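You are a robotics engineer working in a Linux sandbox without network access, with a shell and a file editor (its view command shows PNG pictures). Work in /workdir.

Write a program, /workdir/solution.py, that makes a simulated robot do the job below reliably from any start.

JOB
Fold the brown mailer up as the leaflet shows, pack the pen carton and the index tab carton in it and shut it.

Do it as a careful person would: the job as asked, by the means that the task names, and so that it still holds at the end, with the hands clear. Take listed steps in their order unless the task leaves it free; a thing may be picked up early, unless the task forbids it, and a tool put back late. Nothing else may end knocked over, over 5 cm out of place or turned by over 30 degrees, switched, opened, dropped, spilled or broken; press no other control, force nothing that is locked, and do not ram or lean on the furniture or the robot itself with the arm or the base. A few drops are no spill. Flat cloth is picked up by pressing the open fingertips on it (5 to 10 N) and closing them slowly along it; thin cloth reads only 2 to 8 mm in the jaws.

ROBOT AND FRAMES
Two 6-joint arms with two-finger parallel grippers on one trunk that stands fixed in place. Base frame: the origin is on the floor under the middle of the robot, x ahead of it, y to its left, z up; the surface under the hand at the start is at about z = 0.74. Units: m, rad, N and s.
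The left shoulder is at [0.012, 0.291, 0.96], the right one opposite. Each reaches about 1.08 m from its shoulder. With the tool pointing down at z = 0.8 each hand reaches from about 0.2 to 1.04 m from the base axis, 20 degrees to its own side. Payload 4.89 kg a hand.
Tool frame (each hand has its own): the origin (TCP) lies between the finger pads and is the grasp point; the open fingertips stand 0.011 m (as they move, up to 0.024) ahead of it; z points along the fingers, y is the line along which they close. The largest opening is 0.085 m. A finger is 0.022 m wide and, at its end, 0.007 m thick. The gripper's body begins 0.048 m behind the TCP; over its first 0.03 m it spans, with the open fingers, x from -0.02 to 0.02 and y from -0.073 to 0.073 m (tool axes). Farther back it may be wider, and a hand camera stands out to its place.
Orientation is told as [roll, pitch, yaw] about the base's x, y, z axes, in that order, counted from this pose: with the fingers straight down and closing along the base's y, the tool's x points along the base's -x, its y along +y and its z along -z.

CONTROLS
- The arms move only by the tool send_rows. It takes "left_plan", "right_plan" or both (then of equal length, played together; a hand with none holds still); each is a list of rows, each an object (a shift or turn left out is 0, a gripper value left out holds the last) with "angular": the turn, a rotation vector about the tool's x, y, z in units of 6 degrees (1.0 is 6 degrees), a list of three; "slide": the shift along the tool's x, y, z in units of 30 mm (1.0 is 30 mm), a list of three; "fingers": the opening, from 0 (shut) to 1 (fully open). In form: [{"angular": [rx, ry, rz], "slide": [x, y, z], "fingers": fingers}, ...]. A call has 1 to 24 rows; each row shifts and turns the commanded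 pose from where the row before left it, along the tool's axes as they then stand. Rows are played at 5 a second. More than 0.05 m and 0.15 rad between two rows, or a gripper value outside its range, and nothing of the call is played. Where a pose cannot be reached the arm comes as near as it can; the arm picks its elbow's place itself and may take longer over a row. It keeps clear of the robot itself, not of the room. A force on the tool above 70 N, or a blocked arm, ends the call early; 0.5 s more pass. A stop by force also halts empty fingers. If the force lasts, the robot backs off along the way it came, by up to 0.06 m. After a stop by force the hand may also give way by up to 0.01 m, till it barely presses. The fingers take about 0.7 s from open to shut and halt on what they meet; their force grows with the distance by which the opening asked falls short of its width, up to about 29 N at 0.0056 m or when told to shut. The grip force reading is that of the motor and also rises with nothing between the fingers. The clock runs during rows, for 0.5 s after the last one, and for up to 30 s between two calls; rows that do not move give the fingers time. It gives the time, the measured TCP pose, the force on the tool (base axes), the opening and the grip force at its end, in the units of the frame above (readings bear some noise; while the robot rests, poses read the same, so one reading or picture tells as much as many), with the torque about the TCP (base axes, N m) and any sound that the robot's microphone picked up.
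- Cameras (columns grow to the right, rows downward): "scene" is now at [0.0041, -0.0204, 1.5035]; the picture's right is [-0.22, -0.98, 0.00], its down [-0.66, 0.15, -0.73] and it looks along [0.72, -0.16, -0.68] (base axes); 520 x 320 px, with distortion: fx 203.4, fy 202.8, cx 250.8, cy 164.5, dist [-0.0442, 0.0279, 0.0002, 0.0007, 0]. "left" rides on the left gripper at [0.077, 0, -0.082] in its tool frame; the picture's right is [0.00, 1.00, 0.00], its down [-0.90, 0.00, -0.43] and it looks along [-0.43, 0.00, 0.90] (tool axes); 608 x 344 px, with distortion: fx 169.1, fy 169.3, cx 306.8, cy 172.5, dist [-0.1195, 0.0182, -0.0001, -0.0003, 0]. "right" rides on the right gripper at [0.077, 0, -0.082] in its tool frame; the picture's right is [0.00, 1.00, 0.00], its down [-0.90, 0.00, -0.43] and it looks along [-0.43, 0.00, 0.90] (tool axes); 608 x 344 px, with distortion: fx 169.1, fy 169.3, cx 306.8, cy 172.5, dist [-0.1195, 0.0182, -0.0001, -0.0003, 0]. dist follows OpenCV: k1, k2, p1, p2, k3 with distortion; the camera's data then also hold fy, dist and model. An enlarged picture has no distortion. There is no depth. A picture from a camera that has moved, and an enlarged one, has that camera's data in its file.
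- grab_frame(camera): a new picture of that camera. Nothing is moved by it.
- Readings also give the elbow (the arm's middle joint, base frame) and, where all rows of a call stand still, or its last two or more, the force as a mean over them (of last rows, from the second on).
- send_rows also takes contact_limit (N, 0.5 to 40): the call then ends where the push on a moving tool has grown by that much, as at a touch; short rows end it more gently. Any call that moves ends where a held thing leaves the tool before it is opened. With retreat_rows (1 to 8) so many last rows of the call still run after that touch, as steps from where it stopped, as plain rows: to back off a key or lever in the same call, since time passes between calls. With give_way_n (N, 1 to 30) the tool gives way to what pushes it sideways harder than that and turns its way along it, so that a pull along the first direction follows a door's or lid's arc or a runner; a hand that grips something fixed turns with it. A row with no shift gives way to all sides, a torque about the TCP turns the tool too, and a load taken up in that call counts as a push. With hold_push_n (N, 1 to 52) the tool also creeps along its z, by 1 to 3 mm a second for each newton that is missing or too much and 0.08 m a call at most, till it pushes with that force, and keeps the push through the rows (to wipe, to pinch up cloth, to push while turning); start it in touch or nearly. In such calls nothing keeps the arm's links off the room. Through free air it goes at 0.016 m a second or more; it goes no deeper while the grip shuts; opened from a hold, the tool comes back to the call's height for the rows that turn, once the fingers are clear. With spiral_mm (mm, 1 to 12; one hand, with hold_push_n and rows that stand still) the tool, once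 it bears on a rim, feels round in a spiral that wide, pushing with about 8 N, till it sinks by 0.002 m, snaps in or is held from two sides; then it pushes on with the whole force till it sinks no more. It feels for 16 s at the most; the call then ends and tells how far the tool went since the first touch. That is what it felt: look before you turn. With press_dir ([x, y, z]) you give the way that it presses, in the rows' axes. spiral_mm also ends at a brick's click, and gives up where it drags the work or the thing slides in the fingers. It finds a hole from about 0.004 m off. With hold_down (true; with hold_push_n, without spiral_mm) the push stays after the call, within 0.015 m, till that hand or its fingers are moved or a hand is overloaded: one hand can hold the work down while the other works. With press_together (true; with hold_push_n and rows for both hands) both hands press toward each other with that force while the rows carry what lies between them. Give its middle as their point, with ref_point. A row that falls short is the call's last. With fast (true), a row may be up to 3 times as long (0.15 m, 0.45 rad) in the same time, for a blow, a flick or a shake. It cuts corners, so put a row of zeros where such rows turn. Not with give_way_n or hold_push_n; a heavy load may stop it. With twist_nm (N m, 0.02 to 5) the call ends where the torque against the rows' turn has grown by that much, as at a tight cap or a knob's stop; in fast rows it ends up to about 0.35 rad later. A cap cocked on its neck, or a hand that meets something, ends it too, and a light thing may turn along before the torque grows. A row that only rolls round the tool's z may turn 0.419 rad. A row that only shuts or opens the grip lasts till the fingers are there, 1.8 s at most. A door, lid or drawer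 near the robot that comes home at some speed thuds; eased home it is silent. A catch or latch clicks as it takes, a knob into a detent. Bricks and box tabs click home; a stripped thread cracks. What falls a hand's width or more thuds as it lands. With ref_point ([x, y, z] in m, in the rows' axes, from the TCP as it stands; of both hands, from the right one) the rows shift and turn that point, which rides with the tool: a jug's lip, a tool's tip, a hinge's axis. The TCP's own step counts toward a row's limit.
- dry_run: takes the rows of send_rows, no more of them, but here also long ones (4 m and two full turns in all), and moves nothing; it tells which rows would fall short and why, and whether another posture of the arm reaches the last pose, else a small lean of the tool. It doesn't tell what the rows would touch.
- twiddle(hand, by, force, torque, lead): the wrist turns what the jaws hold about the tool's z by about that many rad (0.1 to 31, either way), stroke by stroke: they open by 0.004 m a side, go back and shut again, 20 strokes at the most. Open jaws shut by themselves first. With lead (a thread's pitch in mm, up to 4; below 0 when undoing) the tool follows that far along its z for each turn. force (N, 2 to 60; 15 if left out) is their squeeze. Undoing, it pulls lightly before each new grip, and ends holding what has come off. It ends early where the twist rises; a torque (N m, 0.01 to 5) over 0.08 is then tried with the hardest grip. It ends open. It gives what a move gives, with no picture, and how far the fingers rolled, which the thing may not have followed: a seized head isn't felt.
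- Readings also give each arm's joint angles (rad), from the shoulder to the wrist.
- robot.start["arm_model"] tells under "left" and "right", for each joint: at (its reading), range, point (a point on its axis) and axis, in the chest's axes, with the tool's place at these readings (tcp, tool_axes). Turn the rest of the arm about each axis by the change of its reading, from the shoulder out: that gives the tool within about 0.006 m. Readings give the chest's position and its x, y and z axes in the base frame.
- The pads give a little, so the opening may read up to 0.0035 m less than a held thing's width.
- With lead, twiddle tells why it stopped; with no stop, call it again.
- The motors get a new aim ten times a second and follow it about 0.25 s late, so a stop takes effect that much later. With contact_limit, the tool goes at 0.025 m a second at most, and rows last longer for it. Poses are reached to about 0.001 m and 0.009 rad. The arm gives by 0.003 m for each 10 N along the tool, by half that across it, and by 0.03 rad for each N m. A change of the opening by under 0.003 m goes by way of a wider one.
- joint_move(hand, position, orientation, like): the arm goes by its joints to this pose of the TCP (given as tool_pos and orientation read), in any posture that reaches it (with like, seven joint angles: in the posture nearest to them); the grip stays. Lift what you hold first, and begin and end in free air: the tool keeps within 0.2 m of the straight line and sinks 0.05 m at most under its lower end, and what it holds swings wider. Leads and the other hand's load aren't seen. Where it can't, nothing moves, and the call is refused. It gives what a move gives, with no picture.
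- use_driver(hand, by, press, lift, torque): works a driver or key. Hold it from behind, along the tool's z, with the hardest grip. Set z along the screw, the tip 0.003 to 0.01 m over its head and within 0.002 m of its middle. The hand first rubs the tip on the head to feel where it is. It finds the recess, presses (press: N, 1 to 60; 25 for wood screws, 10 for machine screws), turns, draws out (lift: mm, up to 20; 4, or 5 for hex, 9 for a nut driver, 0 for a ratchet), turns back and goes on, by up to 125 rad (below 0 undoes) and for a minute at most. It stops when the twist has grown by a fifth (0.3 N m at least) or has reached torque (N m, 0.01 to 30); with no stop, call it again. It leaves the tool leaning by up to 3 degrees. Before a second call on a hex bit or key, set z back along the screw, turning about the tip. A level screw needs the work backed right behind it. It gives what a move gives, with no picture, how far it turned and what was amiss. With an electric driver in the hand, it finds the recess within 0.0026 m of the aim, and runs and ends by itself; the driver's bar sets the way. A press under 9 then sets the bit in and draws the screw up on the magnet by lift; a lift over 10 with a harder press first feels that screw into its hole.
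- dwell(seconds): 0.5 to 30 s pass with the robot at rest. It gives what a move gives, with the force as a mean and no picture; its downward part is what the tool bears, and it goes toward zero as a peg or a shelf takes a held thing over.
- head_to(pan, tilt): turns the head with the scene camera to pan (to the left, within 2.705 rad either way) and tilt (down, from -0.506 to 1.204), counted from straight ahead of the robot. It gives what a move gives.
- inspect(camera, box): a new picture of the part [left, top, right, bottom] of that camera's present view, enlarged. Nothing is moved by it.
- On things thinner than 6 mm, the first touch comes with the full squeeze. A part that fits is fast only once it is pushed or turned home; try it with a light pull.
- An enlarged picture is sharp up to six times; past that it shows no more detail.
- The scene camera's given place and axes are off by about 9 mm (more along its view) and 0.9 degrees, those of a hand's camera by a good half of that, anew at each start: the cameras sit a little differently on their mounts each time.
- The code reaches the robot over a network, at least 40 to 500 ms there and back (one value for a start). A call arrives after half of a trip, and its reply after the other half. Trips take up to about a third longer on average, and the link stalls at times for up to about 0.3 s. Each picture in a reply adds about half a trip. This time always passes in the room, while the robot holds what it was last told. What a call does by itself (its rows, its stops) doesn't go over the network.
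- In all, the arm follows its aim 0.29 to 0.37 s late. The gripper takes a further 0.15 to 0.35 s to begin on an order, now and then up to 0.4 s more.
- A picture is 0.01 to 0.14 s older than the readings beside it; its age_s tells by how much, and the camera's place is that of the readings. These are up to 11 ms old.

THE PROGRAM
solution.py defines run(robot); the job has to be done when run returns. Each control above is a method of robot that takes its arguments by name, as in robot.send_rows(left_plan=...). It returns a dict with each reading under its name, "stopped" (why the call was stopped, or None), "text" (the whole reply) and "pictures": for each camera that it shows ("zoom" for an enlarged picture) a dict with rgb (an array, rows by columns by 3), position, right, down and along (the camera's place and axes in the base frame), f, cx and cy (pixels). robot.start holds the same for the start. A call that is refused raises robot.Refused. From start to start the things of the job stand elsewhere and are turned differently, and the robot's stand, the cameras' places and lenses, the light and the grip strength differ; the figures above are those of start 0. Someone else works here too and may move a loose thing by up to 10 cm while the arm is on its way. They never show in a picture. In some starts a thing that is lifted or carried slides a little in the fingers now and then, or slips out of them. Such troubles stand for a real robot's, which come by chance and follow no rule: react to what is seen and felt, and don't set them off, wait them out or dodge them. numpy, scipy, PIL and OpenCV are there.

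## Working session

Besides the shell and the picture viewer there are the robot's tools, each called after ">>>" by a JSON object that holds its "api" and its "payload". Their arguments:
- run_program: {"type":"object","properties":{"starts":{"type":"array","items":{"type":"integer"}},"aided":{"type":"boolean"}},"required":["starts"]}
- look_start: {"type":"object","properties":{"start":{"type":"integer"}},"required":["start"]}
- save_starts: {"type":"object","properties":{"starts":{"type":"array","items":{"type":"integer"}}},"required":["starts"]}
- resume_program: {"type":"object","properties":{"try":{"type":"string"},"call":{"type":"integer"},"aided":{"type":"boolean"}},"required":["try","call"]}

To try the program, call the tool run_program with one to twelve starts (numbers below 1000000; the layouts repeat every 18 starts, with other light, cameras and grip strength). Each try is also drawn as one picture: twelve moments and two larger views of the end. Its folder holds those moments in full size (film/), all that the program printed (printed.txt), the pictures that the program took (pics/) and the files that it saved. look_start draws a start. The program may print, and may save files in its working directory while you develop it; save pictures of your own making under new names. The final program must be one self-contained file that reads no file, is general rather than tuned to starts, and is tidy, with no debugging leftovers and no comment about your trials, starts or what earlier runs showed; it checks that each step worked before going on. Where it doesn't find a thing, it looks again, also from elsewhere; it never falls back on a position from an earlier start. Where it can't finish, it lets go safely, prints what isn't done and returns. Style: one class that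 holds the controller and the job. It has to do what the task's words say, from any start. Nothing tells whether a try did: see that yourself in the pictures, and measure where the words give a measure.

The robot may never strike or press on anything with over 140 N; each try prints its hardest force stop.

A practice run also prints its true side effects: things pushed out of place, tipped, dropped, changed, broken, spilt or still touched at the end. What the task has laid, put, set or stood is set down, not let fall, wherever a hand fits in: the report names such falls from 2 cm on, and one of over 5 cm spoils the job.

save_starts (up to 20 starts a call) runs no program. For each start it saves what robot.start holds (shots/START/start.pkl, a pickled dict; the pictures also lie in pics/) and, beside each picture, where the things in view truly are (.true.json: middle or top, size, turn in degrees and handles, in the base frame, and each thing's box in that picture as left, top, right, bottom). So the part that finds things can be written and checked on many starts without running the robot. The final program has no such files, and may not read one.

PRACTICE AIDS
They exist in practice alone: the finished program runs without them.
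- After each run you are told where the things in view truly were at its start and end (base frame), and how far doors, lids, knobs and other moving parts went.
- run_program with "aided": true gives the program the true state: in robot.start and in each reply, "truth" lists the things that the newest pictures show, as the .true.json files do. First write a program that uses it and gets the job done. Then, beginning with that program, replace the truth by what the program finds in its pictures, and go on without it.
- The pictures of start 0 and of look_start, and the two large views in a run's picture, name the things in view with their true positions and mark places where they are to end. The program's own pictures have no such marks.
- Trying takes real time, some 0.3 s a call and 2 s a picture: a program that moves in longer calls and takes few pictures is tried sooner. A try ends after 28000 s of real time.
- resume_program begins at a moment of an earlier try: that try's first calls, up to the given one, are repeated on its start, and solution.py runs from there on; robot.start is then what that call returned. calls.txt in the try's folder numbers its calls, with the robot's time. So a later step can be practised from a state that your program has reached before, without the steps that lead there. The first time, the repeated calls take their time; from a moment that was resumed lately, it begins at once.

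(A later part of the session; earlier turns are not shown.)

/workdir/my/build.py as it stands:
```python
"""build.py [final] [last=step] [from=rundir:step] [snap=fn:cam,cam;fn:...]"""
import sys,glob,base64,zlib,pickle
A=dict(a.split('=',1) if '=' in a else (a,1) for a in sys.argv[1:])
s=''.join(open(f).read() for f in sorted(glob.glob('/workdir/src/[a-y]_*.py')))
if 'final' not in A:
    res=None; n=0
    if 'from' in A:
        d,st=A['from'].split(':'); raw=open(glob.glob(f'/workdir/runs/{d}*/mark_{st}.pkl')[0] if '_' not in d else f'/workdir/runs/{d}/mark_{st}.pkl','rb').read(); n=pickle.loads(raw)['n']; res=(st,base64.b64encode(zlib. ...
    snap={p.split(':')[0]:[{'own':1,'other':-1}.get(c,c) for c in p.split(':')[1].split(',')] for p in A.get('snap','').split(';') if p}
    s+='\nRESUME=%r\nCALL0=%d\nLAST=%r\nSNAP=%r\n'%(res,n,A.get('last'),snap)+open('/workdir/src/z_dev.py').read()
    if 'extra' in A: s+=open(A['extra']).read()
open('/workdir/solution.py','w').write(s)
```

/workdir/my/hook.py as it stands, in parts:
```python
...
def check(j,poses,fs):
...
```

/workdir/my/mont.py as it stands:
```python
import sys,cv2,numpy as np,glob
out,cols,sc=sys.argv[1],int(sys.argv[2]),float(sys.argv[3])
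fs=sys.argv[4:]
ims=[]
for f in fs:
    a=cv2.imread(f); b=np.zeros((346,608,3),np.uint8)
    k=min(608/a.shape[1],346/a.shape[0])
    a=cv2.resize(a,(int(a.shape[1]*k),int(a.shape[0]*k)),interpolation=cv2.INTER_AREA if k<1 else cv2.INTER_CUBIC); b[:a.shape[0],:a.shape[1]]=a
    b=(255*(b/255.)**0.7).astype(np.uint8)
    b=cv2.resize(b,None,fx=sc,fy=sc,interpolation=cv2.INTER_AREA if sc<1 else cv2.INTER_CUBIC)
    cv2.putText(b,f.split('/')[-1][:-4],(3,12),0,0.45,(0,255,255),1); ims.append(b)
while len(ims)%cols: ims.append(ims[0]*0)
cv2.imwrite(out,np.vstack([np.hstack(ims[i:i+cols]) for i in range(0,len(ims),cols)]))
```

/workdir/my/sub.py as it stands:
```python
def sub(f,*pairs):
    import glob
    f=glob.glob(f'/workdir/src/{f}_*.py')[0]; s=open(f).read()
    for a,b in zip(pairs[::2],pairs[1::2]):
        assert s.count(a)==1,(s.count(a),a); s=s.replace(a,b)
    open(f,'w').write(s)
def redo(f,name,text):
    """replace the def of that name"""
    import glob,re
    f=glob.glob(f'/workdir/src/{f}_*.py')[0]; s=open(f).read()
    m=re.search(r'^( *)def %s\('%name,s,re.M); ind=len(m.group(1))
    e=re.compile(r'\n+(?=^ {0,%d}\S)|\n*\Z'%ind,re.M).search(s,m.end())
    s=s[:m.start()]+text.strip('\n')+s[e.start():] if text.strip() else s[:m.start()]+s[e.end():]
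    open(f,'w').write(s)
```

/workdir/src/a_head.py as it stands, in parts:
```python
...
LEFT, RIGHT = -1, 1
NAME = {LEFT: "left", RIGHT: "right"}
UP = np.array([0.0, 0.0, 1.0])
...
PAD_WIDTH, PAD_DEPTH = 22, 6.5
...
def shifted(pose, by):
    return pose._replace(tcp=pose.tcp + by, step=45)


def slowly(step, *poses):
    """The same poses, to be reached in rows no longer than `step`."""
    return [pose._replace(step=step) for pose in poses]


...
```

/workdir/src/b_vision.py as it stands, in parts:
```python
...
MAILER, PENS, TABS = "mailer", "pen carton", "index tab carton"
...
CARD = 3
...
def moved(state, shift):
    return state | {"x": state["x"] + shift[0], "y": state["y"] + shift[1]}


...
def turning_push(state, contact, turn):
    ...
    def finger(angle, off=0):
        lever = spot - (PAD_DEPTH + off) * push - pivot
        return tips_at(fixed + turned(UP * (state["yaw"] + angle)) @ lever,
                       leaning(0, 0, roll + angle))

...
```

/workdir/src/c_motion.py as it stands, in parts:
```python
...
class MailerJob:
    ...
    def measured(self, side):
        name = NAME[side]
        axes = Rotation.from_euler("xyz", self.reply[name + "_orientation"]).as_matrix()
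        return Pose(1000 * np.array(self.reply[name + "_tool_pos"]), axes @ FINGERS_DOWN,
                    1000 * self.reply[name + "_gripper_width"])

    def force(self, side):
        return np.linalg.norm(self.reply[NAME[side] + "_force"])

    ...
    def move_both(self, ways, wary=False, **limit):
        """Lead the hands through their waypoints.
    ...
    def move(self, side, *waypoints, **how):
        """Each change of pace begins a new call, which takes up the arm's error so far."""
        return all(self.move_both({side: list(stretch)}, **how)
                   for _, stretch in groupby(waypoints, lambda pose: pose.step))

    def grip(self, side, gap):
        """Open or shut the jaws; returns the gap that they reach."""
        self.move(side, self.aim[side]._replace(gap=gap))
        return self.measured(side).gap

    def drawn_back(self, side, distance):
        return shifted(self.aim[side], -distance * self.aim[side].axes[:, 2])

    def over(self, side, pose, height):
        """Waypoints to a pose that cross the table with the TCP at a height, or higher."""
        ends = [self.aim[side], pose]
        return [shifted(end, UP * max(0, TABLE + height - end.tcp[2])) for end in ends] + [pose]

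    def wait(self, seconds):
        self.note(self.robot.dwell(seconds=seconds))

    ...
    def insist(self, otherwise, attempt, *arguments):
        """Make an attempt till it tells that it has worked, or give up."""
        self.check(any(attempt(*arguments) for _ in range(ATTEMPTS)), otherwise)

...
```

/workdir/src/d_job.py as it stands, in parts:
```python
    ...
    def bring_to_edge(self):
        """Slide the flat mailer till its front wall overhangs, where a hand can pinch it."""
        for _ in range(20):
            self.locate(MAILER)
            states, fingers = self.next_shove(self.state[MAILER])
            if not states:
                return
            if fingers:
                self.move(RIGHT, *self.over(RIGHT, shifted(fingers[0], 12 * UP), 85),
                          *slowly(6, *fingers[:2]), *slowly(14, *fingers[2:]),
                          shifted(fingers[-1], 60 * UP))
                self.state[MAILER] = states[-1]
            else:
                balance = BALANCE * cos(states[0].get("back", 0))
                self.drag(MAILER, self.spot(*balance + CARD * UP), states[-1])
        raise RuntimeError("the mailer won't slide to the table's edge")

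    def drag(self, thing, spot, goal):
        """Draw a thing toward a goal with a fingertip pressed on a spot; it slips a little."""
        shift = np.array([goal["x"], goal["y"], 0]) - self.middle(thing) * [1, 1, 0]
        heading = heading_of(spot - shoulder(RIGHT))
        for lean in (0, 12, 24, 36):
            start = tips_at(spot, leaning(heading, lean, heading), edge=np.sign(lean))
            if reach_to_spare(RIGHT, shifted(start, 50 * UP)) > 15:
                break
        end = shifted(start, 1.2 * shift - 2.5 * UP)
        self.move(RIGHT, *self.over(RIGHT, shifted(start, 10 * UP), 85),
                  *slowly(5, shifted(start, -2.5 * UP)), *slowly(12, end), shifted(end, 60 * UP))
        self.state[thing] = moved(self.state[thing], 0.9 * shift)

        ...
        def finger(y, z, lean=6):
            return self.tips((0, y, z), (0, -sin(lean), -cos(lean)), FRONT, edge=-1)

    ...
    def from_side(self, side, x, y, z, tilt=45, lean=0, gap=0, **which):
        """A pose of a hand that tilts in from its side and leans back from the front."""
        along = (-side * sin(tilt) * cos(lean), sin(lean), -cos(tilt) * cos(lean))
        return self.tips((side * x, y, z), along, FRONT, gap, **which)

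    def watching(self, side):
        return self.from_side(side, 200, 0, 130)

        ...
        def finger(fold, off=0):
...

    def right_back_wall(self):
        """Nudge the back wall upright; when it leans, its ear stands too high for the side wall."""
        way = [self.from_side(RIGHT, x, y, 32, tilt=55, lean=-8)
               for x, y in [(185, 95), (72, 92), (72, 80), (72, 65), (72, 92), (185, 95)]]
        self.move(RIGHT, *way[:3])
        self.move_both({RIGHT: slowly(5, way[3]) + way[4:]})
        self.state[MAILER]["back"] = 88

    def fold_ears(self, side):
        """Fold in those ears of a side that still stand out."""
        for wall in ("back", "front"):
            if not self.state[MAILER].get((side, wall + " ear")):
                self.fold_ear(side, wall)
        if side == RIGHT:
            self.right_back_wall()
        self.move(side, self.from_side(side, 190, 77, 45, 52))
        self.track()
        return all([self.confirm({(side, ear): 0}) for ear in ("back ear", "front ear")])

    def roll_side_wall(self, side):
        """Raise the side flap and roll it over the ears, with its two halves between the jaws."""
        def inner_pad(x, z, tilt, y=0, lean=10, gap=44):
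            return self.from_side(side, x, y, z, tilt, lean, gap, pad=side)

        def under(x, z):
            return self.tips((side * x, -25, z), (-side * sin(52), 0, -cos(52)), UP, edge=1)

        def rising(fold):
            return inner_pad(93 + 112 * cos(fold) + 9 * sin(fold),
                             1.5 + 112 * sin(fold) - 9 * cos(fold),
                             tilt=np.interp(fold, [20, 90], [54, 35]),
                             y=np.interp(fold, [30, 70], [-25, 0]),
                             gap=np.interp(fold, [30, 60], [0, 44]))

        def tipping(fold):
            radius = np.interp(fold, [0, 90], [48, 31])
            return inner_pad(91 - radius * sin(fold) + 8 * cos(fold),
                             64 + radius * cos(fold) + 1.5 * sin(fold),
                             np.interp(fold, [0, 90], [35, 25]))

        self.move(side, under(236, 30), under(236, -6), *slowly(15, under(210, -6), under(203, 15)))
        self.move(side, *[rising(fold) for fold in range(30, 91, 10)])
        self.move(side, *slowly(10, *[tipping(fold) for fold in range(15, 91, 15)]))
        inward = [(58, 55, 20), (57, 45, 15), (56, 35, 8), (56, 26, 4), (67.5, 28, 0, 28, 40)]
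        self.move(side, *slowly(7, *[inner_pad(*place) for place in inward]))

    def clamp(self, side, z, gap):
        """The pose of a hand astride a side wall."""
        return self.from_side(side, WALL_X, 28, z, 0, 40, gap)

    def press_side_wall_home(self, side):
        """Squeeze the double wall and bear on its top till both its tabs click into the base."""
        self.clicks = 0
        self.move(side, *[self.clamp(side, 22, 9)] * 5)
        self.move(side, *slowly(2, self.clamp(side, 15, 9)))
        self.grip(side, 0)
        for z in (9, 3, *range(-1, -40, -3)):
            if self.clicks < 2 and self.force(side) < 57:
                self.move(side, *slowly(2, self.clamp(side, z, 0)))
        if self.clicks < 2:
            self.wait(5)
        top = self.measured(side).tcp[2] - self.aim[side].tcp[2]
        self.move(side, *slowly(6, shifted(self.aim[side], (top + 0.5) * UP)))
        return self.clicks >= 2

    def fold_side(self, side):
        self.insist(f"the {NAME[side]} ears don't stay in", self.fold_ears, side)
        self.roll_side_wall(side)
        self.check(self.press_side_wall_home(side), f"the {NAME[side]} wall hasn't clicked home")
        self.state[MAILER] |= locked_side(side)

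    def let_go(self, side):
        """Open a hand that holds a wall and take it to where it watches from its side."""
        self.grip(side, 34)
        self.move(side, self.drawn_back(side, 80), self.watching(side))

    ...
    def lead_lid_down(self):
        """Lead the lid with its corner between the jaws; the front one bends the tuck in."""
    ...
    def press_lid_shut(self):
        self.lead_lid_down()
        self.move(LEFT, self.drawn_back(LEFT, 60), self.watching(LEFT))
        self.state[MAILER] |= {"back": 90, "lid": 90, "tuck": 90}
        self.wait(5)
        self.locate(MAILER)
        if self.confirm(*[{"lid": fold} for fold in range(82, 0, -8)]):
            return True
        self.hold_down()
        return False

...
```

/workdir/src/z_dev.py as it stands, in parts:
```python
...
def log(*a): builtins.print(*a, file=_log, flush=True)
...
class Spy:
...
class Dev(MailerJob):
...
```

```bash
cd /workdir && cat runs/062_start47/log.txt | cut -c1-170; ls runs/062_start47/pics | head -20; ls runs/062_start47/film
```

```text
time_s: 230.5
left_tool_pos: [0.5783, -0.3012, 0.7859]
left_orientation: [-0.028, 0.623, 1.276]
left_force: [0.5, -4.2, -4.6]
left_mean force: [0.04, -4.66, -3.6]
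left_wrist_torque: [0.19, -0.19, 0.06]
left_gripper_width: 0.0027
left_grasp_force: 15.9
left_joint angles: [0.646, 1.056, 0.0, 1.093, 2.419, 1.004, 2.009]
left_elbow: [0.3485, 0.1888, 1.1693]
right_tool_pos: [0.6007, -0.4578, 0.774]
right_orientation: [-0.002, -0.704, -0.29]
right_force: [-3.4, -1.1, 59.7]
right_mean force: [-2.14, -1.17, 60.99]
right_wrist_torque: [0.48, 1.09, -0.07]
right_gripper_width: 0.0126
right_grasp_force: 14.6
right_joint angles: [-0.332, 0.7, 0.0, 2.395, 3.796, 1.546, -0.031]
right_elbow: [0.3211, -0.5019, 1.286]
chest position: [-0.001, 0.0008, 0.96]
chest axes: [[1.0, 0.0, 0.0012], [0.0, 1.0, -0.0008], [-0.0012, 0.0008, 1.0]]
head pan, tilt: [-0.291, 0.745]
riw=107 row=90 rwt=70 rfe=90 fw=91 bw=86 lbe=-22 IND(933,-111,23)
[4 232s] dz:1625 L F5 w3 R e-0,0,30 F60 w13 rbe=90 
   z 33.9 [-3.3, -0.6, 59.8] 14.6 69.8 107.4
[6 233s] dz:1625 R e3,-1,7 F4 w12  
   z 41.2 [0.3, 1.5, -3.5] 12.7 69.5 108.7
[8 235s] dz:1625 R e3,-1,6 F6 w10 riw=110 
   z 43.4 [-0.7, -1.2, -5.4] 20.9 69.7 110.3
[10 236s] dz:1625 R e2,-1,8 F2 w10  
   z 38.7 [-1.7, 1.2, 0.4] 20.9 70.0 110.1
[12 238s] dz:1625 R e0,1,2 F7 w10  
   z 35.1 [-3.1, 1.5, 6.3] 21.2 70.3 109.8
[14 240s] dz:1625 L F5 w3 R e0,1,8 F23 w10 riw=108 rwt=72 
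   z 34.7 [-3.5, -0.3, 23.2] 20.8 71.9 108.3
[16 241s] dz:1625 L F5 w3 R e0,1,11 F28 w10 riw=100 rwt=80 heard: click, click 
   z 33.5 [-3.4, 1.3, 28.2] 21.2 80.0 100.4
[18 242s] dz:1625 L F5 w3 R e0,1,13 F37 w10 riw=98 rwt=82 
   z 33.1 [-5.5, 1.2, 36.1] 21.0 82.0 98.4
[20 243s] dz:1625 L F5 w3 R e0,1,16 F41 w10 riw=94 rwt=87 
   z 32.6 [-0.4, 0.0, 40.7] 20.9 86.6 93.8
[22 244s] dz:1625 R e0,1,19 F49 w10 riw=90 rwt=90 
   z 32.2 [0.2, 0.1, 49.3] 20.7 90.3 90.2
[24 246s] dz:1625 L e2,0,3 F5 w3 R e1,1,-3 F3 w10  
   z 38.8 [-0.5, -2.6, -0.3] 20.9 91.0 89.5
174_scene.json
174_scene.png
175_right.json
175_right.png
176_left.json
176_left.png
178_zoom.json
178_zoom.png
180_zoom.json
180_zoom.png
182_zoom.json
182_zoom.png
184_zoom.json
184_zoom.png
186_zoom.json
186_zoom.png
188_zoom.json
188_zoom.png
190_zoom.json
190_zoom.png
00_214s.png
01_214s.png
02_230s.png
03_230s.png
04_230s.png
05_230s.png
06_230s.png
07_243s.png
08_243s.png
09_243s.png
10_246s.png
11_246s.png
```

```bash
cd /workdir && ls runs/059_start38; cat runs/059_start38/printed.txt | cut -c1-300 | head -40; tail -20 runs/059_start38/solution.py | cut -c1-200; ls runs/058_start38/film
```

```text
calls.txt
film
film.png
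pics
printed.txt
solution.py
stopped in row 21 (right hand): the force on the tool passed its limit at 70 N (the readings are from after the stop); the commanded pose is now the measured one ('right_tool_pos', [0.6398, -0.3789, 0.7637]) ('right_orientation', [0.009, 0.0, 0.787]) ('right_force', [0.8, -0.1, 0.5]) ('right_wrist_t
def run(robot):
    r=robot.start
    print(r['stopped'], *[(k,r[k]) for k in r if k.startswith('right')])
    robot.grab_frame(camera='right'); robot.grab_frame(camera='left'); robot.inspect(camera='scene',box=[220,90,380,190])
00_0s.png
01_5s.png
02_5s.png
03_11s.png
04_17s.png
05_29s.png
06_29s.png
07_36s.png
08_43s.png
09_50s.png
10_50s.png
11_50s.png
```

View /workdir/runs/058_start38/film.png

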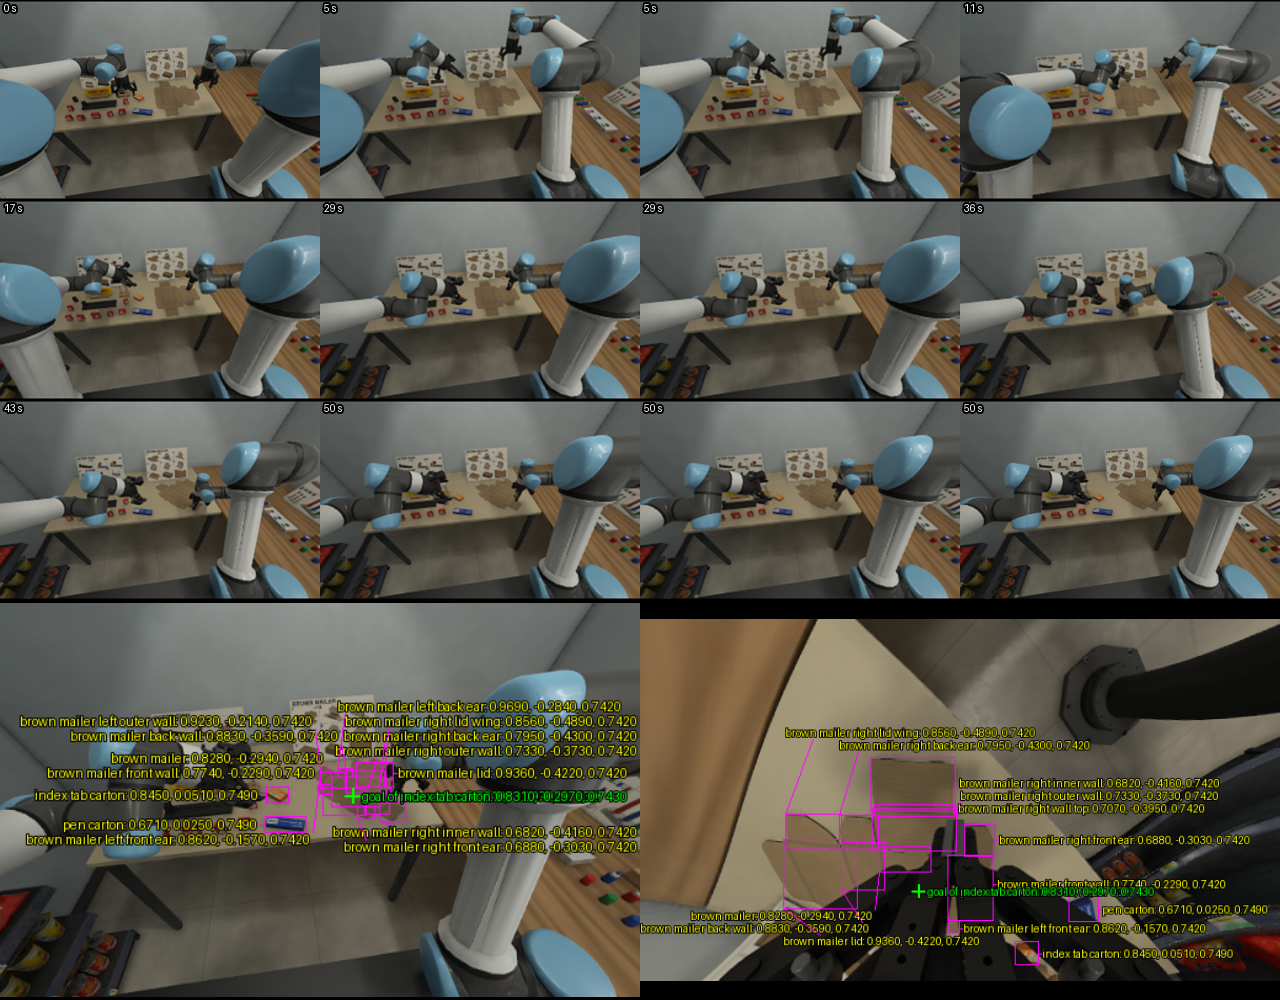

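```bash
cd /workdir && PYTHONPATH=my python - <<'E'
from sub import *
sub('b','''        lever = spot - (PAD_DEPTH + off) * push - pivot
''','''        lever = spot - (PAD_DEPTH + off) * push - pivot + UP * CARD / 4
''')
sub('d','''                self.move(RIGHT, *self.over(RIGHT, shifted(fingers[0], 12 * UP), 85),
                          *slowly(6, *fingers[:2]), *slowly(14, *fingers[2:]),
                          shifted(fingers[-1], 60 * UP))
                self.state[MAILER] = states[-1]
''','''                self.push_round(states, fingers)
''','''    def drag(self, thing, spot, goal):
''','''    def push_round(self, states, fingers):
        """Turn the flat mailer by a push on its rim, as far as it goes without resistance."""
        self.move(RIGHT, *self.over(RIGHT, shifted(fingers[0], 12 * UP), 85))
        self.move(RIGHT, *slowly(6, *fingers[:2]), *slowly(14, *fingers[2:]),
                  wary=True, contact_limit=15)
        misses = [np.linalg.norm(pose.tcp - self.aim[RIGHT].tcp) for pose in fingers[1:-1]]
        self.state[MAILER] = states[np.argmin(misses)]
        self.move(RIGHT, self.drawn_back(RIGHT, 60))

    def drag(self, thing, spot, goal):
''','''        self.move(RIGHT, *self.over(RIGHT, shifted(start, 10 * UP), 85),
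                  *slowly(5, shifted(start, -2.5 * UP)), *slowly(12, end), shifted(end, 60 * UP))
''','''        self.move(RIGHT, *self.over(RIGHT, shifted(start, 10 * UP), 85))
        self.move(RIGHT, *slowly(5, shifted(start, -2.5 * UP)), *slowly(12, end), wary=True)
        self.move(RIGHT, shifted(self.aim[RIGHT], 60 * UP))
''','''        self.move(side, *slowly(7, *[inner_pad(*place) for place in inward]))
''','''        self.move(side, *slowly(7, *[inner_pad(*place) for place in inward]))
        self.move(side, *[self.clamp(side, 22, 9)] * 5)
        self.move(side, *slowly(2, self.clamp(side, 15, 9)))
        self.grip(side, 0)
''','''        self.roll_side_wall(side)
        self.check(self.press_side_wall_home(side), f"the {NAME[side]} wall hasn't clicked home")
''','''        self.clicks = 0
        self.roll_side_wall(side)
        self.insist(f"the {NAME[side]} wall hasn't clicked home", self.press_side_wall_home, side)
''')
redo('d','press_side_wall_home','''
    def press_side_wall_home(self, side):
        """Bear on the squeezed double wall till both its tabs click into the base.

        Tabs that stick beside their slots keep the jaws apart; a small lift lets them slide on.
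        """
        for z in (9, 3, *range(-1, -40, -3)):
            most = 57 if self.measured(side).gap < 11.5 else 30
            if self.clicks < 2 and self.force(side) < most:
                self.move(side, *slowly(2, self.clamp(side, z, 0)))
        if self.clicks < 2:
            self.wait(5)
        top = self.measured(side).tcp[2] - self.aim[side].tcp[2]
        resting = shifted(self.aim[side], (top + 0.5) * UP)
        self.move(side, *slowly(6, resting))
        if self.clicks < 2:
            self.move(side, *slowly(0.8, shifted(resting, 8 * UP), resting))
        return self.clicks >= 2
''')
E
python my/build.py snap="press_side_wall_home:zoom"
```

```text
(no output)
```

>>> {"api": "run_program", "payload": {"starts": [47,38], "aided": true}}

```text
start 47: the program ran to its end; ended at 555 s after 355 calls; force stops 0; side effects: none; picture: runs/063_start47/film.png
truly, at the start (base frame, m): brown mailer middle [0.783, -0.419, 0.741], turned -51.0 degrees; pen carton middle [0.778, -0.088, 0.749], turned 3.0 degrees; brown mailer inside top [0.786, -0.416, 0.743], turned -51.0 degrees; index tab carton middle [0.933, -0.111, 0.749], turned 23.0 degrees; figure six block middle [0.68, 0.082, 0.765], turned -93.0 degrees; brown mailer left front ear middle [0.647, -0.382, 0.741], turned to -0.0 degrees (shut 90.0, open 0.0); brown mailer front wall middle [0.718, -0.472, 0.741], turned to 0.0 degrees (shut 90.0, open 0.0); figure two block middle [0.67, 0.172, 0.765], turned -84.0 degrees; brown mailer left outer wall middle [0.705, -0.322, 0.741], turned to -0.0 degrees (shut 90.0, open 0.0); brown mailer left wall top middle [0.684, -0.296, 0.741], turned to 0.0 degrees (shut 90.0, open 0.0); brown mailer left inner wall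 middle [0.663, -0.27, 0.741], turned to 0.0 degrees (shut 90.0, open 0.0); figure three block middle [0.79, 0.057, 0.765], turned -85.0 degrees; brown mailer right front ear middle [0.79, -0.559, 0.741], turned to -0.0 degrees (shut 90.0, open 0.0); brown mailer left back ear middle [0.776, -0.278, 0.741], turned to 0.0 degrees (shut 90.0, open 0.0); word block middle [0.67, 0.282, 0.765], turned -92.0 degrees; brown mailer back wall middle [0.849, -0.365, 0.741], turned to -0.0 degrees (shut 90.0, open 0.0)
truly, at the end (base frame, m): brown mailer middle [0.643, -0.243, 0.741], turned -91.0 degrees; brown mailer left wall top middle [0.645, -0.153, 0.803], turned to 81.1 degrees (shut 90.0, open 0.0); brown mailer right wall top middle [0.642, -0.333, 0.803], turned to 81.3 degrees (shut 90.0, open 0.0); brown mailer left outer wall middle [0.645, -0.149, 0.772], turned to 89.5 degrees (shut 90.0, open 0.0); figure six block middle [0.68, 0.082, 0.765], turned -93.0 degrees; brown mailer right outer wall middle [0.642, -0.336, 0.772], turned to 89.5 degrees (shut 90.0, open 0.0); brown mailer left inner wall middle [0.645, -0.157, 0.774], turned to 98.1 degrees (shut 90.0, open 0.0); brown mailer left front ear middle [0.611, -0.152, 0.773], turned to 89.4 degrees (shut 90.0, open 0.0); brown mailer left lid wing middle [0.653, -0.161, 0.778], turned to 90.5 degrees (shut 90.0, open 0.0); brown mailer right inner wall middle [0.642, -0.329, 0.774], turned to 97.9 degrees (shut 90.0, open 0.0); brown mailer right front ear middle [0.608, -0.333, 0.773], turned to 89.4 degrees (shut 90.0, open 0.0); figure three block middle [0.79, 0.057, 0.765], turned -85.0 degrees; brown mailer lid middle [0.651, -0.243, 0.8], turned to 98.4 degrees (shut 90.0, open 0.0); figure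 two block middle [0.67, 0.172, 0.765], turned -84.0 degrees; brown mailer tuck flap middle [0.596, -0.242, 0.771], turned to 80.1 degrees (shut 90.0, open 0.0); brown mailer front wall middle [0.586, -0.242, 0.771], turned to 83.2 degrees (shut 90.0, open 0.0)
truly, parts that move: brown mailer left front ear turns from 90 (shut) to 0 (open) degrees: -0 at the start, -0 to 149.7 on the way, 89.4 at the end; brown mailer front wall turns from 90 (shut) to 0 (open) degrees: 0 at the start, -0.6 to 103.4 on the way, 83.2 at the end; brown mailer left outer wall turns from 90 (shut) to 0 (open) degrees: -0 at the start, -0 to 90.6 on the way, 89.5 at the end; brown mailer left wall top turns from 90 (shut) to 0 (open) degrees: 0 at the start, 0 to 97.1 on the way, 81.1 at the end; brown mailer left inner wall turns from 90 (shut) to 0 (open) degrees: 0 at the start, 0 to 109.3 on the way, 98.1 at the end; brown mailer right front ear turns from 90 (shut) to 0 (open) degrees: -0 at the start, -0 to 151.4 on the way, 89.4 at the end; brown mailer left back ear turns from 90 (shut) to 0 (open) degrees: 0 at the start, -27.9 to 161.6 on the way, 89.4 at the end; brown mailer back wall turns from 90 (shut) to 0 (open) degrees: -0 at the start, -0.3 to 147 on the way, 84 at the end

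start 38: the program ran to its end; ended at 680 s after 380 calls; force stops 0; side effects: none; picture: runs/063_start38/film.png
truly, at the start (base frame, m): brown mailer middle [0.828, -0.207, 0.741], turned 178.0 degrees; pen carton middle [0.671, 0.025, 0.749], turned 74.0 degrees; brown mailer inside top [0.828, -0.211, 0.743], turned 178.0 degrees; index tab carton middle [0.845, 0.051, 0.749], turned -134.0 degrees; figure six block middle [0.68, 0.182, 0.765], turned -93.0 degrees; figure two block middle [0.67, 0.272, 0.765], turned -84.0 degrees; brown mailer right lid wing middle [0.719, -0.372, 0.741], turned to 0.0 degrees (shut 90.0, open 0.0); figure three block middle [0.79, 0.157, 0.765], turned -85.0 degrees; brown mailer right back ear middle [0.712, -0.287, 0.741], turned to 0.0 degrees (shut 90.0, open 0.0); brown mailer right inner wall middle [0.637, -0.202, 0.741], turned to 0.0 degrees (shut 90.0, open 0.0); brown mailer right wall top middle [0.67, -0.203, 0.741], turned to 0.0 degrees (shut 90.0, open 0.0); brown mailer right outer wall middle [0.704, -0.204, 0.741], turned to -0.0 degrees (shut 90.0, open 0.0); brown mailer lid middle [0.823, -0.375, 0.741], turned to -0.0 degrees (shut 90.0, open 0.0); grooved post middle [0.9, 0.149, 0.798], turned -180.0 degrees; brown mailer tuck flap middle [0.821, -0.454, 0.741], turned to -0.0 degrees (shut 90.0, open 0.0); word block middle [0.67, 0.382, 0.765], turned -92.0 degrees
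truly, at the end (base frame, m): brown mailer left wall top middle [0.645, -0.154, 0.803], turned to 79.3 degrees (shut 90.0, open 0.0); brown mailer right wall top middle [0.643, -0.334, 0.803], turned to 79.9 degrees (shut 90.0, open 0.0); brown mailer left outer wall middle [0.645, -0.15, 0.772], turned to 89.6 degrees (shut 90.0, open 0.0); brown mailer right outer wall middle [0.643, -0.337, 0.772], turned to 89.6 degrees (shut 90.0, open 0.0); brown mailer left inner wall middle [0.645, -0.158, 0.774], turned to 99.9 degrees (shut 90.0, open 0.0); brown mailer left front ear middle [0.613, -0.153, 0.772], turned to 89.5 degrees (shut 90.0, open 0.0); brown mailer left lid wing middle [0.646, -0.163, 0.778], turned to 92.3 degrees (shut 90.0, open 0.0); brown mailer right inner wall middle [0.643, -0.33, 0.774], turned to 99.3 degrees (shut 90.0, open 0.0); brown mailer lid middle [0.644, -0.244, 0.8], turned to 91.2 degrees (shut 90.0, open 0.0); figure six block middle [0.68, 0.182, 0.765], turned -93.0 degrees; brown mailer tuck flap middle [0.593, -0.243, 0.771], turned to 88.3 degrees (shut 90.0, open 0.0); brown mailer back wall middle [0.697, -0.245, 0.772], turned to 91.2 degrees (shut 90.0, open 0.0); brown mailer front wall middle [0.588, -0.243, 0.772], turned to 85.9 degrees (shut 90.0, open 0.0); figure three block middle [0.79, 0.157, 0.765], turned -85.0 degrees; grooved post middle [0.9, 0.149, 0.798], turned -180.0 degrees; figure two block middle [0.67, 0.272, 0.765], turned -84.0 degrees
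truly, parts that move: brown mailer right lid wing turns from 90 (shut) to 0 (open) degrees: 0 at the start, 0 to 172 on the way, 89.6 at the end; brown mailer right back ear turns from 90 (shut) to 0 (open) degrees: 0 at the start, -31.4 to 157.3 on the way, 89.5 at the end; brown mailer right inner wall turns from 90 (shut) to 0 (open) degrees: 0 at the start, 0 to 110.1 on the way, 99.3 at the end; brown mailer right wall top turns from 90 (shut) to 0 (open) degrees: 0 at the start, -0.1 to 90.1 on the way, 79.9 at the end; brown mailer right outer wall turns from 90 (shut) to 0 (open) degrees: -0 at the start, -0 to 90.1 on the way, 89.6 at the end; brown mailer lid turns from 90 (shut) to 0 (open) degrees: -0 at the start, -2.8 to 91.3 on the way, 91.2 at the end; brown mailer tuck flap turns from 90 (shut) to 0 (open) degrees: -0 at the start, -0 to 108.7 on the way, 88.3 at the end; brown mailer back wall turns from 90 (shut) to 0 (open) degrees: -0 at the start, -0.1 to 147.8 on the way, 91.2 at the end
```

```bash
cd /workdir && grep -E "press_side|lead_lid|press_lid|crease_wing|FOLD" runs/063_start47/log.txt | cut -c1-150 | sed 's/press_side_wall_home//'; echo; grep -E "push_round|drag|bring_to" runs/063_start38/log.txt | cut -c1-170
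```

```text
  FOLD back 87 rival -0.52/7382
  FOLD (1, 'back ear') 88 rival -0.96/1940
  FOLD (1, 'front ear') 88 rival -0.39/1369
[130 219s] :1294 L F5 w3 R e0,-3,9 F20 w9 riw=104 
[132 221s] :1294 L F5 w3 R e0,-2,14 F34 w9 rwt=80 riw=100 heard: click, click 
[134 222s] :1299 L F5 w3 R F3 w9  
  FOLD (-1, 'back ear') 88 rival -0.93/1350
  FOLD (-1, 'front ear') 88 rival -0.59/1075
[162 275s] :1294 L e-1,0,9 F16 w10 lwt=71 liw=109 
[164 276s] :1294 L e-1,-0,14 F26 w10 lwt=78 liw=102 
[166 278s] :1294 L e-1,-0,18 F32 w10 lwt=80 liw=100 heard: click, click 
[168 279s] :1299 L F6 w10 R F6 w9  
[282 424s] crease_wing:1359 R F6 w3 bw=83 l=2 rlw=96 
[283 426s] crease_wing:1360 R e2,0,2 F5 w3 rlw=40 
[284 428s] crease_wing:1361 R e2,0,2 F1 w24  
[285 430s] crease_wing:1362 R e1,2,-4 F1 w44  
[286 431s] crease_wing:1364 R F1 w44  
[287 433s] crease_wing:1364 R F2 w44 rlw=123 
[288 435s] crease_wing:1366 R F3 w30 l=-2 rlw=137 
[289 436s] crease_wing:1366 R F2 w13 l=1 rlw=163 
[290 438s] crease_wing:1366 R F3 w8 rlw=172 
[301 453s] crease_wing:1359 L F3 w3 llw=95 
[302 455s] crease_wing:1360 L F3 w3 llw=40 
[303 456s] crease_wing:1361 L F2 w24  
[304 458s] crease_wing:1362 L F1 w44  
[305 459s] crease_wing:1364 L e3,-2,-2 F1 w44  
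[306 462s] crease_wing:1364 L F2 w44 llw=124 
[307 463s] crease_wing:1366 L F2 w30 llw=138 
[308 465s] crease_wing:1366 L F2 w15 llw=161 
[309 466s] crease_wing:1366 L F2 w8 llw=172 
  FOLD tuck 49 rival -0.56/6970
[343 521s] lead_lid_down:1468 L e1,-2,7 F20 w52 R e-0,2,2 F1 w38  
[344 523s] lead_lid_down:1468 L e1,-2,7 F19 w52 R F8 w39 l=5 tf=111 
[345 527s] lead_lid_down:1468 L e1,-2,7 F19 w52 R F4 w39 l=77 rlw=88 tf=90 
[346 530s] lead_lid_down:1474 L e1,-2,7 F19 w52 R e0,-1,3 F13 w61 l=99 tf=80 
[348 542s] lead_lid_down:1476 L e1,-2,7 F19 w52 R e1,-1,-3 F1 w60  
[349 545s] lead_lid_down:1476 L e1,-2,7 F20 w53 R F1 w0  
[350 549s] press_lid_shut:1480 L e-1,-4,-2 F1 w0 lfe=89 lbe=89 
  SEE[355] press_lid_shut:1483 mai ok 315/510 315/510 (643,-242,-91) err -0.7 0.8 -0.2 | 
  FOLD lid 90 rival -0.28/263

  SEE[20] bring_to_edge:849 mai ok 570/589 (828,-208,-181) err -0.3 -0.6 0.1 | 
[21 33s] push_round:862 R F0 w0  
[22 35s] push_round:863 R F0 w0  
[23 40s] push_round:863 R e-59,200,2 F2 w0  stopped in row 8 (right hand): the force on the tool changed by as much as was asked; the commanded pose now lies on the row's
[24 41s] push_round:867 R e1,2,-1 F1 w0  
  SEE[28] bring_to_edge:849 mai ok 381/591 381/591 (819,-235,-166) err -0.1 -0.1 0.3 | 
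[29 47s] drag:878 R e-1,1,3 F1 w0  
[30 48s] drag:879 R F6 w0  
[31 50s] drag:879 R e1,-1,2 F7 w0  
[32 52s] drag:880 R e1,-0,-3 F1 w0  
  SEE[36] bring_to_edge:849 mai ok 436/569 (787,-233,-166) err -0.2 -0.3 0.3 | 
[37 56s] drag:878 R F1 w0  
[38 58s] drag:879 R e1,1,2 F4 w0  
[39 59s] drag:879 R e3,1,2 F6 w0  
[40 60s] drag:880 R F1 w0  
  SEE[44] bring_to_edge:849 mai ok 421/566 (777,-231,-166) err -0.3 -0.5 0.0 | 
[45 67s] push_round:862 R F2 w0  
[46 68s] push_round:863 R F1 w0  
[47 82s] push_round:863 R e1,-2,2 F7 w0  
[48 83s] push_round:863 R e-0,-2,2 F4 w0  
[49 84s] push_round:867 R F0 w0  
  SEE[53] bring_to_edge:849 mai ok 302/577 302/577 (671,-310,-119) err -0.1 -0.8 0.2 | 
[54 90s] push_round:862 R F1 w0  
[55 92s] push_round:863 R F0 w0  
[56 97s] push_round:863 R F0 w0  
[57 99s] push_round:867 R F2 w0  
  SEE[61] bring_to_edge:849 mai ok 306/477 306/477 (630,-319,-99) err -0.0 -0.5 0.2 | 
[62 105s] drag:878 R F0 w0  
[63 107s] drag:879 R e1,1,2 F7 w0  
[64 108s] drag:879 R e2,1,2 F7 w0  
[65 109s] drag:880 R F2 w0  
  SEE[69] bring_to_edge:849 mai ok 376/574 376/574 (621,-317,-99) err -0.5 -0.4 0.1 | 
[249 440s] drag:878 R F2 w0  
[250 441s] drag:879 R F7 w0  
[251 443s] drag:879 R e0,1,3 F4 w0 IND(779,7,-134) 
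[252 445s] drag:880 R F1 w0  
```

```bash
cd /workdir && ls runs/063_start47/pics | tail -6; python my/mont.py /tmp/m.png 2 1 $(ls runs/063_start47/pics/*.png | tail -3) $(ls runs/063_start38/pics/*.png | tail -1)
```

```text
395_left.json
395_left.png
396_right.json
396_right.png
397_zoom.json
397_zoom.png
```

View /tmp/m.png

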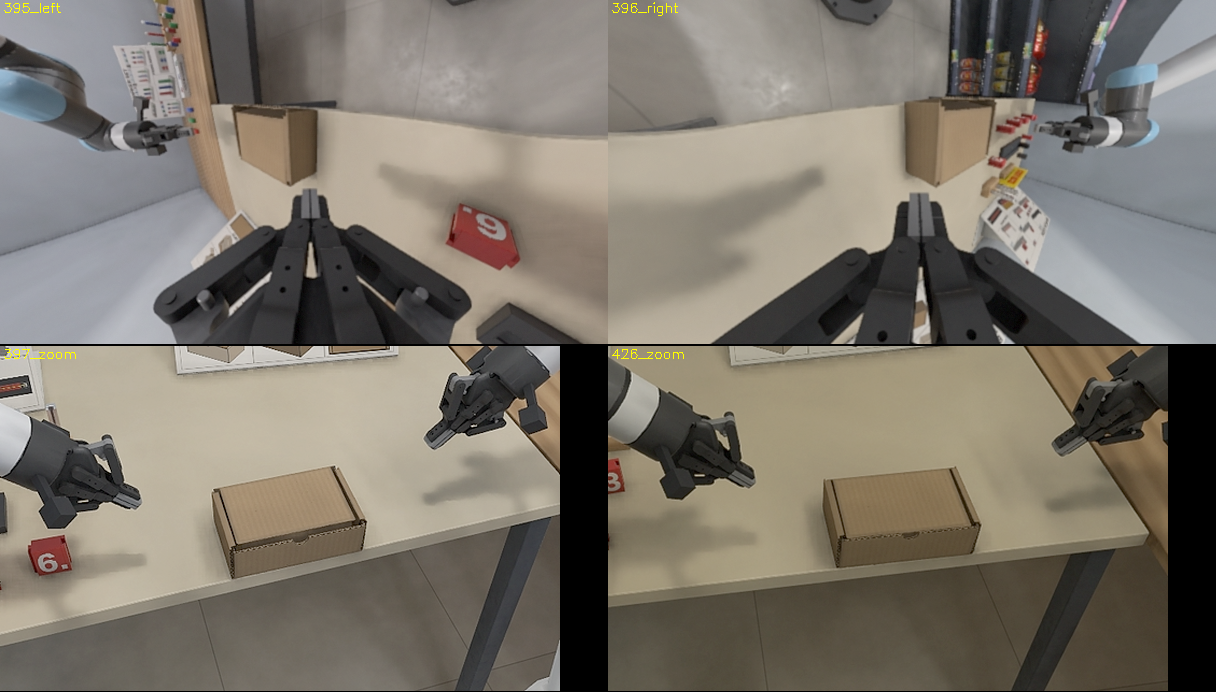

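```bash
cd /workdir && cp -r src src_bak63 && PYTHONPATH=my python - <<'E'
from sub import *
redo('d','right_back_wall','''
    def nudge_upright(self, wall):
        """Push in the back or the front wall, which leans out, with the right finger."""
        out = 1 if wall == "back" else -1
        way = [self.from_side(RIGHT, x, out * y, 32, tilt=55, lean=-8 * out)
               for x, y in [(185, 95), (72, 92), (72, 80), (72, 65), (72, 92), (185, 95)]]
        self.move(RIGHT, *way[:3])
        self.move_both({RIGHT: slowly(5, way[3]) + way[4:]})
        self.state[MAILER][wall] = 88
''')
sub('d','''            self.right_back_wall()
''','''            # The ear of a leaning wall stands too high for the side wall to roll over it.
            self.nudge_upright("back")
''','''        self.lead_lid_down()
        self.move(LEFT, self.drawn_back(LEFT, 60), self.watching(LEFT))
''','''        self.lead_lid_down()
        for wall in ("back", "front"):
            self.nudge_upright(wall)
        self.move_both({side: [self.drawn_back(side, 60), self.watching(side)] for side in NAME})
''')
E
python my/build.py from=063_start47:shut_lid snap="nudge_upright:zoom,own;lead_lid_down:zoom"
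```

```text
resume at call 342
```

>>> {"api": "resume_program", "payload": {"try": "063_start47", "call": 342, "aided": true}}

```text
start 47: the program ran to its end; ended at 566 s after 32 calls; force stops 0; side effects: none; picture: runs/064_start47/film.png
truly, at the start (base frame, m): brown mailer middle [0.783, -0.419, 0.741], turned -51.0 degrees; pen carton middle [0.778, -0.088, 0.749], turned 3.0 degrees; brown mailer inside top [0.786, -0.416, 0.743], turned -51.0 degrees; index tab carton middle [0.933, -0.111, 0.749], turned 23.0 degrees; figure six block middle [0.68, 0.082, 0.765], turned -93.0 degrees; brown mailer left front ear middle [0.647, -0.382, 0.741], turned to -0.0 degrees (shut 90.0, open 0.0); brown mailer front wall middle [0.718, -0.472, 0.741], turned to 0.0 degrees (shut 90.0, open 0.0); figure two block middle [0.67, 0.172, 0.765], turned -84.0 degrees; brown mailer left outer wall middle [0.705, -0.322, 0.741], turned to -0.0 degrees (shut 90.0, open 0.0); brown mailer left wall top middle [0.684, -0.296, 0.741], turned to 0.0 degrees (shut 90.0, open 0.0); brown mailer left inner wall middle [0.663, -0.27, 0.741], turned to 0.0 degrees (shut 90.0, open 0.0); figure three block middle [0.79, 0.057, 0.765], turned -85.0 degrees; brown mailer right front ear middle [0.79, -0.559, 0.741], turned to -0.0 degrees (shut 90.0, open 0.0); brown mailer left back ear middle [0.776, -0.278, 0.741], turned to 0.0 degrees (shut 90.0, open 0.0); word block middle [0.67, 0.282, 0.765], turned -92.0 degrees; brown mailer back wall middle [0.849, -0.365, 0.741], turned to -0.0 degrees (shut 90.0, open 0.0)
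truly, at the end (base frame, m): brown mailer middle [0.644, -0.243, 0.741], turned -91.0 degrees; brown mailer right wall top middle [0.643, -0.334, 0.803], turned to 81.4 degrees (shut 90.0, open 0.0); brown mailer left wall top middle [0.645, -0.153, 0.803], turned to 81.1 degrees (shut 90.0, open 0.0); brown mailer right outer wall middle [0.643, -0.337, 0.772], turned to 89.5 degrees (shut 90.0, open 0.0); brown mailer right front ear middle [0.61, -0.333, 0.773], turned to 89.4 degrees (shut 90.0, open 0.0); brown mailer right inner wall middle [0.644, -0.33, 0.774], turned to 97.8 degrees (shut 90.0, open 0.0); figure six block middle [0.68, 0.082, 0.765], turned -93.0 degrees; brown mailer left outer wall middle [0.645, -0.15, 0.772], turned to 89.5 degrees (shut 90.0, open 0.0); brown mailer left inner wall middle [0.645, -0.157, 0.774], turned to 98.1 degrees (shut 90.0, open 0.0); brown mailer left front ear middle [0.611, -0.153, 0.773], turned to 89.4 degrees (shut 90.0, open 0.0); brown mailer left lid wing middle [0.652, -0.162, 0.778], turned to 90.4 degrees (shut 90.0, open 0.0); figure three block middle [0.79, 0.057, 0.765], turned -85.0 degrees; brown mailer lid middle [0.651, -0.243, 0.8], turned to 96.6 degrees (shut 90.0, open 0.0); figure two block middle [0.67, 0.172, 0.765], turned -84.0 degrees; brown mailer tuck flap middle [0.596, -0.243, 0.771], turned to 82.1 degrees (shut 90.0, open 0.0); brown mailer front wall middle [0.587, -0.243, 0.771], turned to 83.2 degrees (shut 90.0, open 0.0)
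truly, parts that move: brown mailer left front ear turns from 90 (shut) to 0 (open) degrees: -0 at the start, -0 to 149.7 on the way, 89.4 at the end; brown mailer front wall turns from 90 (shut) to 0 (open) degrees: 0 at the start, -0.6 to 103.4 on the way, 83.2 at the end; brown mailer left outer wall turns from 90 (shut) to 0 (open) degrees: -0 at the start, -0 to 90.6 on the way, 89.5 at the end; brown mailer left wall top turns from 90 (shut) to 0 (open) degrees: 0 at the start, 0 to 97.1 on the way, 81.1 at the end; brown mailer left inner wall turns from 90 (shut) to 0 (open) degrees: 0 at the start, 0 to 109.3 on the way, 98.1 at the end; brown mailer right front ear turns from 90 (shut) to 0 (open) degrees: -0 at the start, -0 to 151.4 on the way, 89.4 at the end; brown mailer left back ear turns from 90 (shut) to 0 (open) degrees: 0 at the start, -27.9 to 161.6 on the way, 90.8 at the end; brown mailer back wall turns from 90 (shut) to 0 (open) degrees: -0 at the start, -0.3 to 147 on the way, 85.6 at the end
```

```bash
cd /workdir && cat runs/064_start47/log.txt | cut -c1-170;  python my/mont.py /tmp/m.png 3 0.75 $(ls runs/064_start47/pics/*zoom.png | tail -6)
```

```text
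MARK shut_lid call 343 real 1
[344 520s] lead_lid_down:1470 L e1,-2,8 F20 w52 R e-0,2,2 F0 w38 lwt=81 low=90 liw=98 lfe=91 lbe=91 llw=90 rlw=87 fw=83 tf=50 rwt=81 bw=83 PENin(-1,29,-1) INDin(-7,-20,-2
[346 522s] lead_lid_down:1470 L e1,-2,8 F20 w52 R F7 w39 tf=112 l=5 
[348 527s] lead_lid_down:1470 L e1,-2,8 F20 w52 R e-0,-3,-1 F4 w40 rlw=88 tf=93 l=76 rfe=89 
[350 530s] lead_lid_down:1476 L e1,-2,8 F19 w52 R e1,-2,2 F14 w62 tf=82 l=97 
[353 542s] lead_lid_down:1478 L e1,-2,8 F19 w52 R e1,-1,-3 F1 w60  
[355 546s] lead_lid_down:1478 L e1,-2,8 F19 w52 R F1 w0 bw=86 row=90 
[357 548s] nudge_upright:1238 L e1,-2,8 F20 w52 R F1 w0 rbe=89 riw=98 
[360 551s] nudge_upright:1239 L e1,-3,8 F18 w53 R e-3,1,-2 F1 w0  
[363 554s] nudge_upright:1238 L e1,-2,7 F19 w52 R e2,-2,-1 F1 w0  
[366 556s] nudge_upright:1239 L e2,-3,7 F19 w52 R F1 w0  
[369 559s] press_lid_shut:1484 L F1 w0 R e-3,5,-4 F1 w0 lfe=89 
  SEE[374] press_lid_shut:1487 mai ok 339/508 339/508 (644,-242,-91) err 0.0 0.9 0.1 | 
  FOLD lid 90 rival -0.38/3571
END real 58
```

View /tmp/m.png

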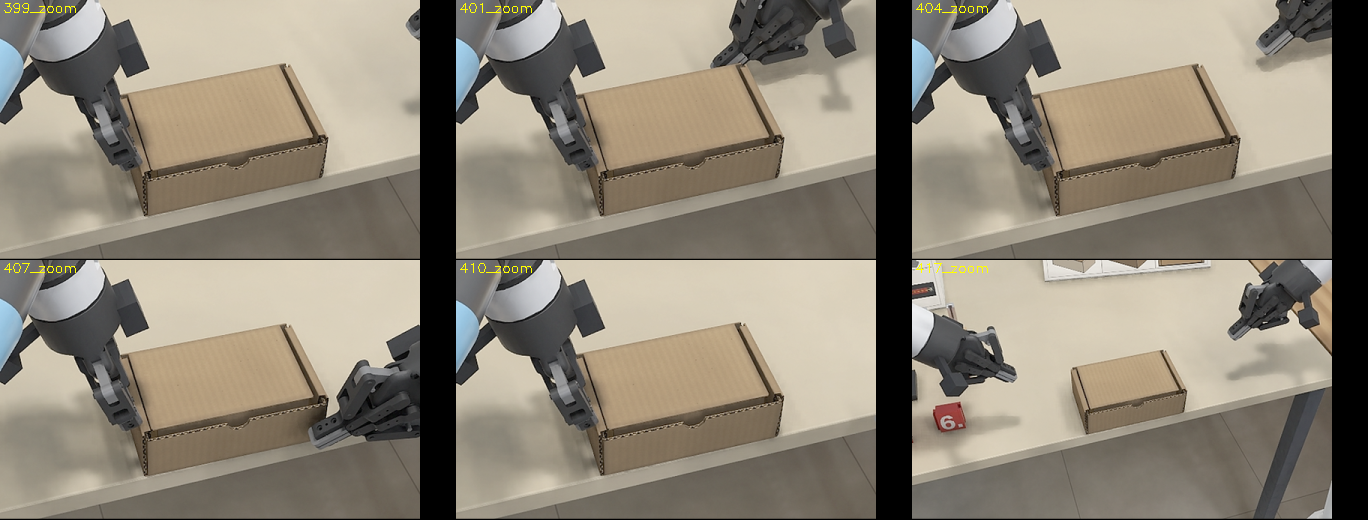

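```bash
cd /workdir && cp src_bak63/*.py src/ && cat > my/x_p47.py <<'E'

def run(robot):
    s = Dev(Spy(robot)); s.state[MAILER] = {'x': 620.5, 'y': -367, 'yaw': -72}
    side = LEFT
    want = s.clamp(side, 15, 0)
    off = (s.measured(side).tcp - [0, -2, 12] - want.tcp); log(off)
    s.state[MAILER] = moved(s.state[MAILER], off)
    s.aim[side] = s.clamp(side, 15, 0); s.aim[RIGHT] = s.aim[RIGHT]._replace(gap=0)
    s.insist('no click', s.press_side_wall_home, side)
    s.let_go(LEFT)
E
python my/build.py snap=press_side_wall_home:zoom extra=my/x_p47.py
```

```text
(no output)
```

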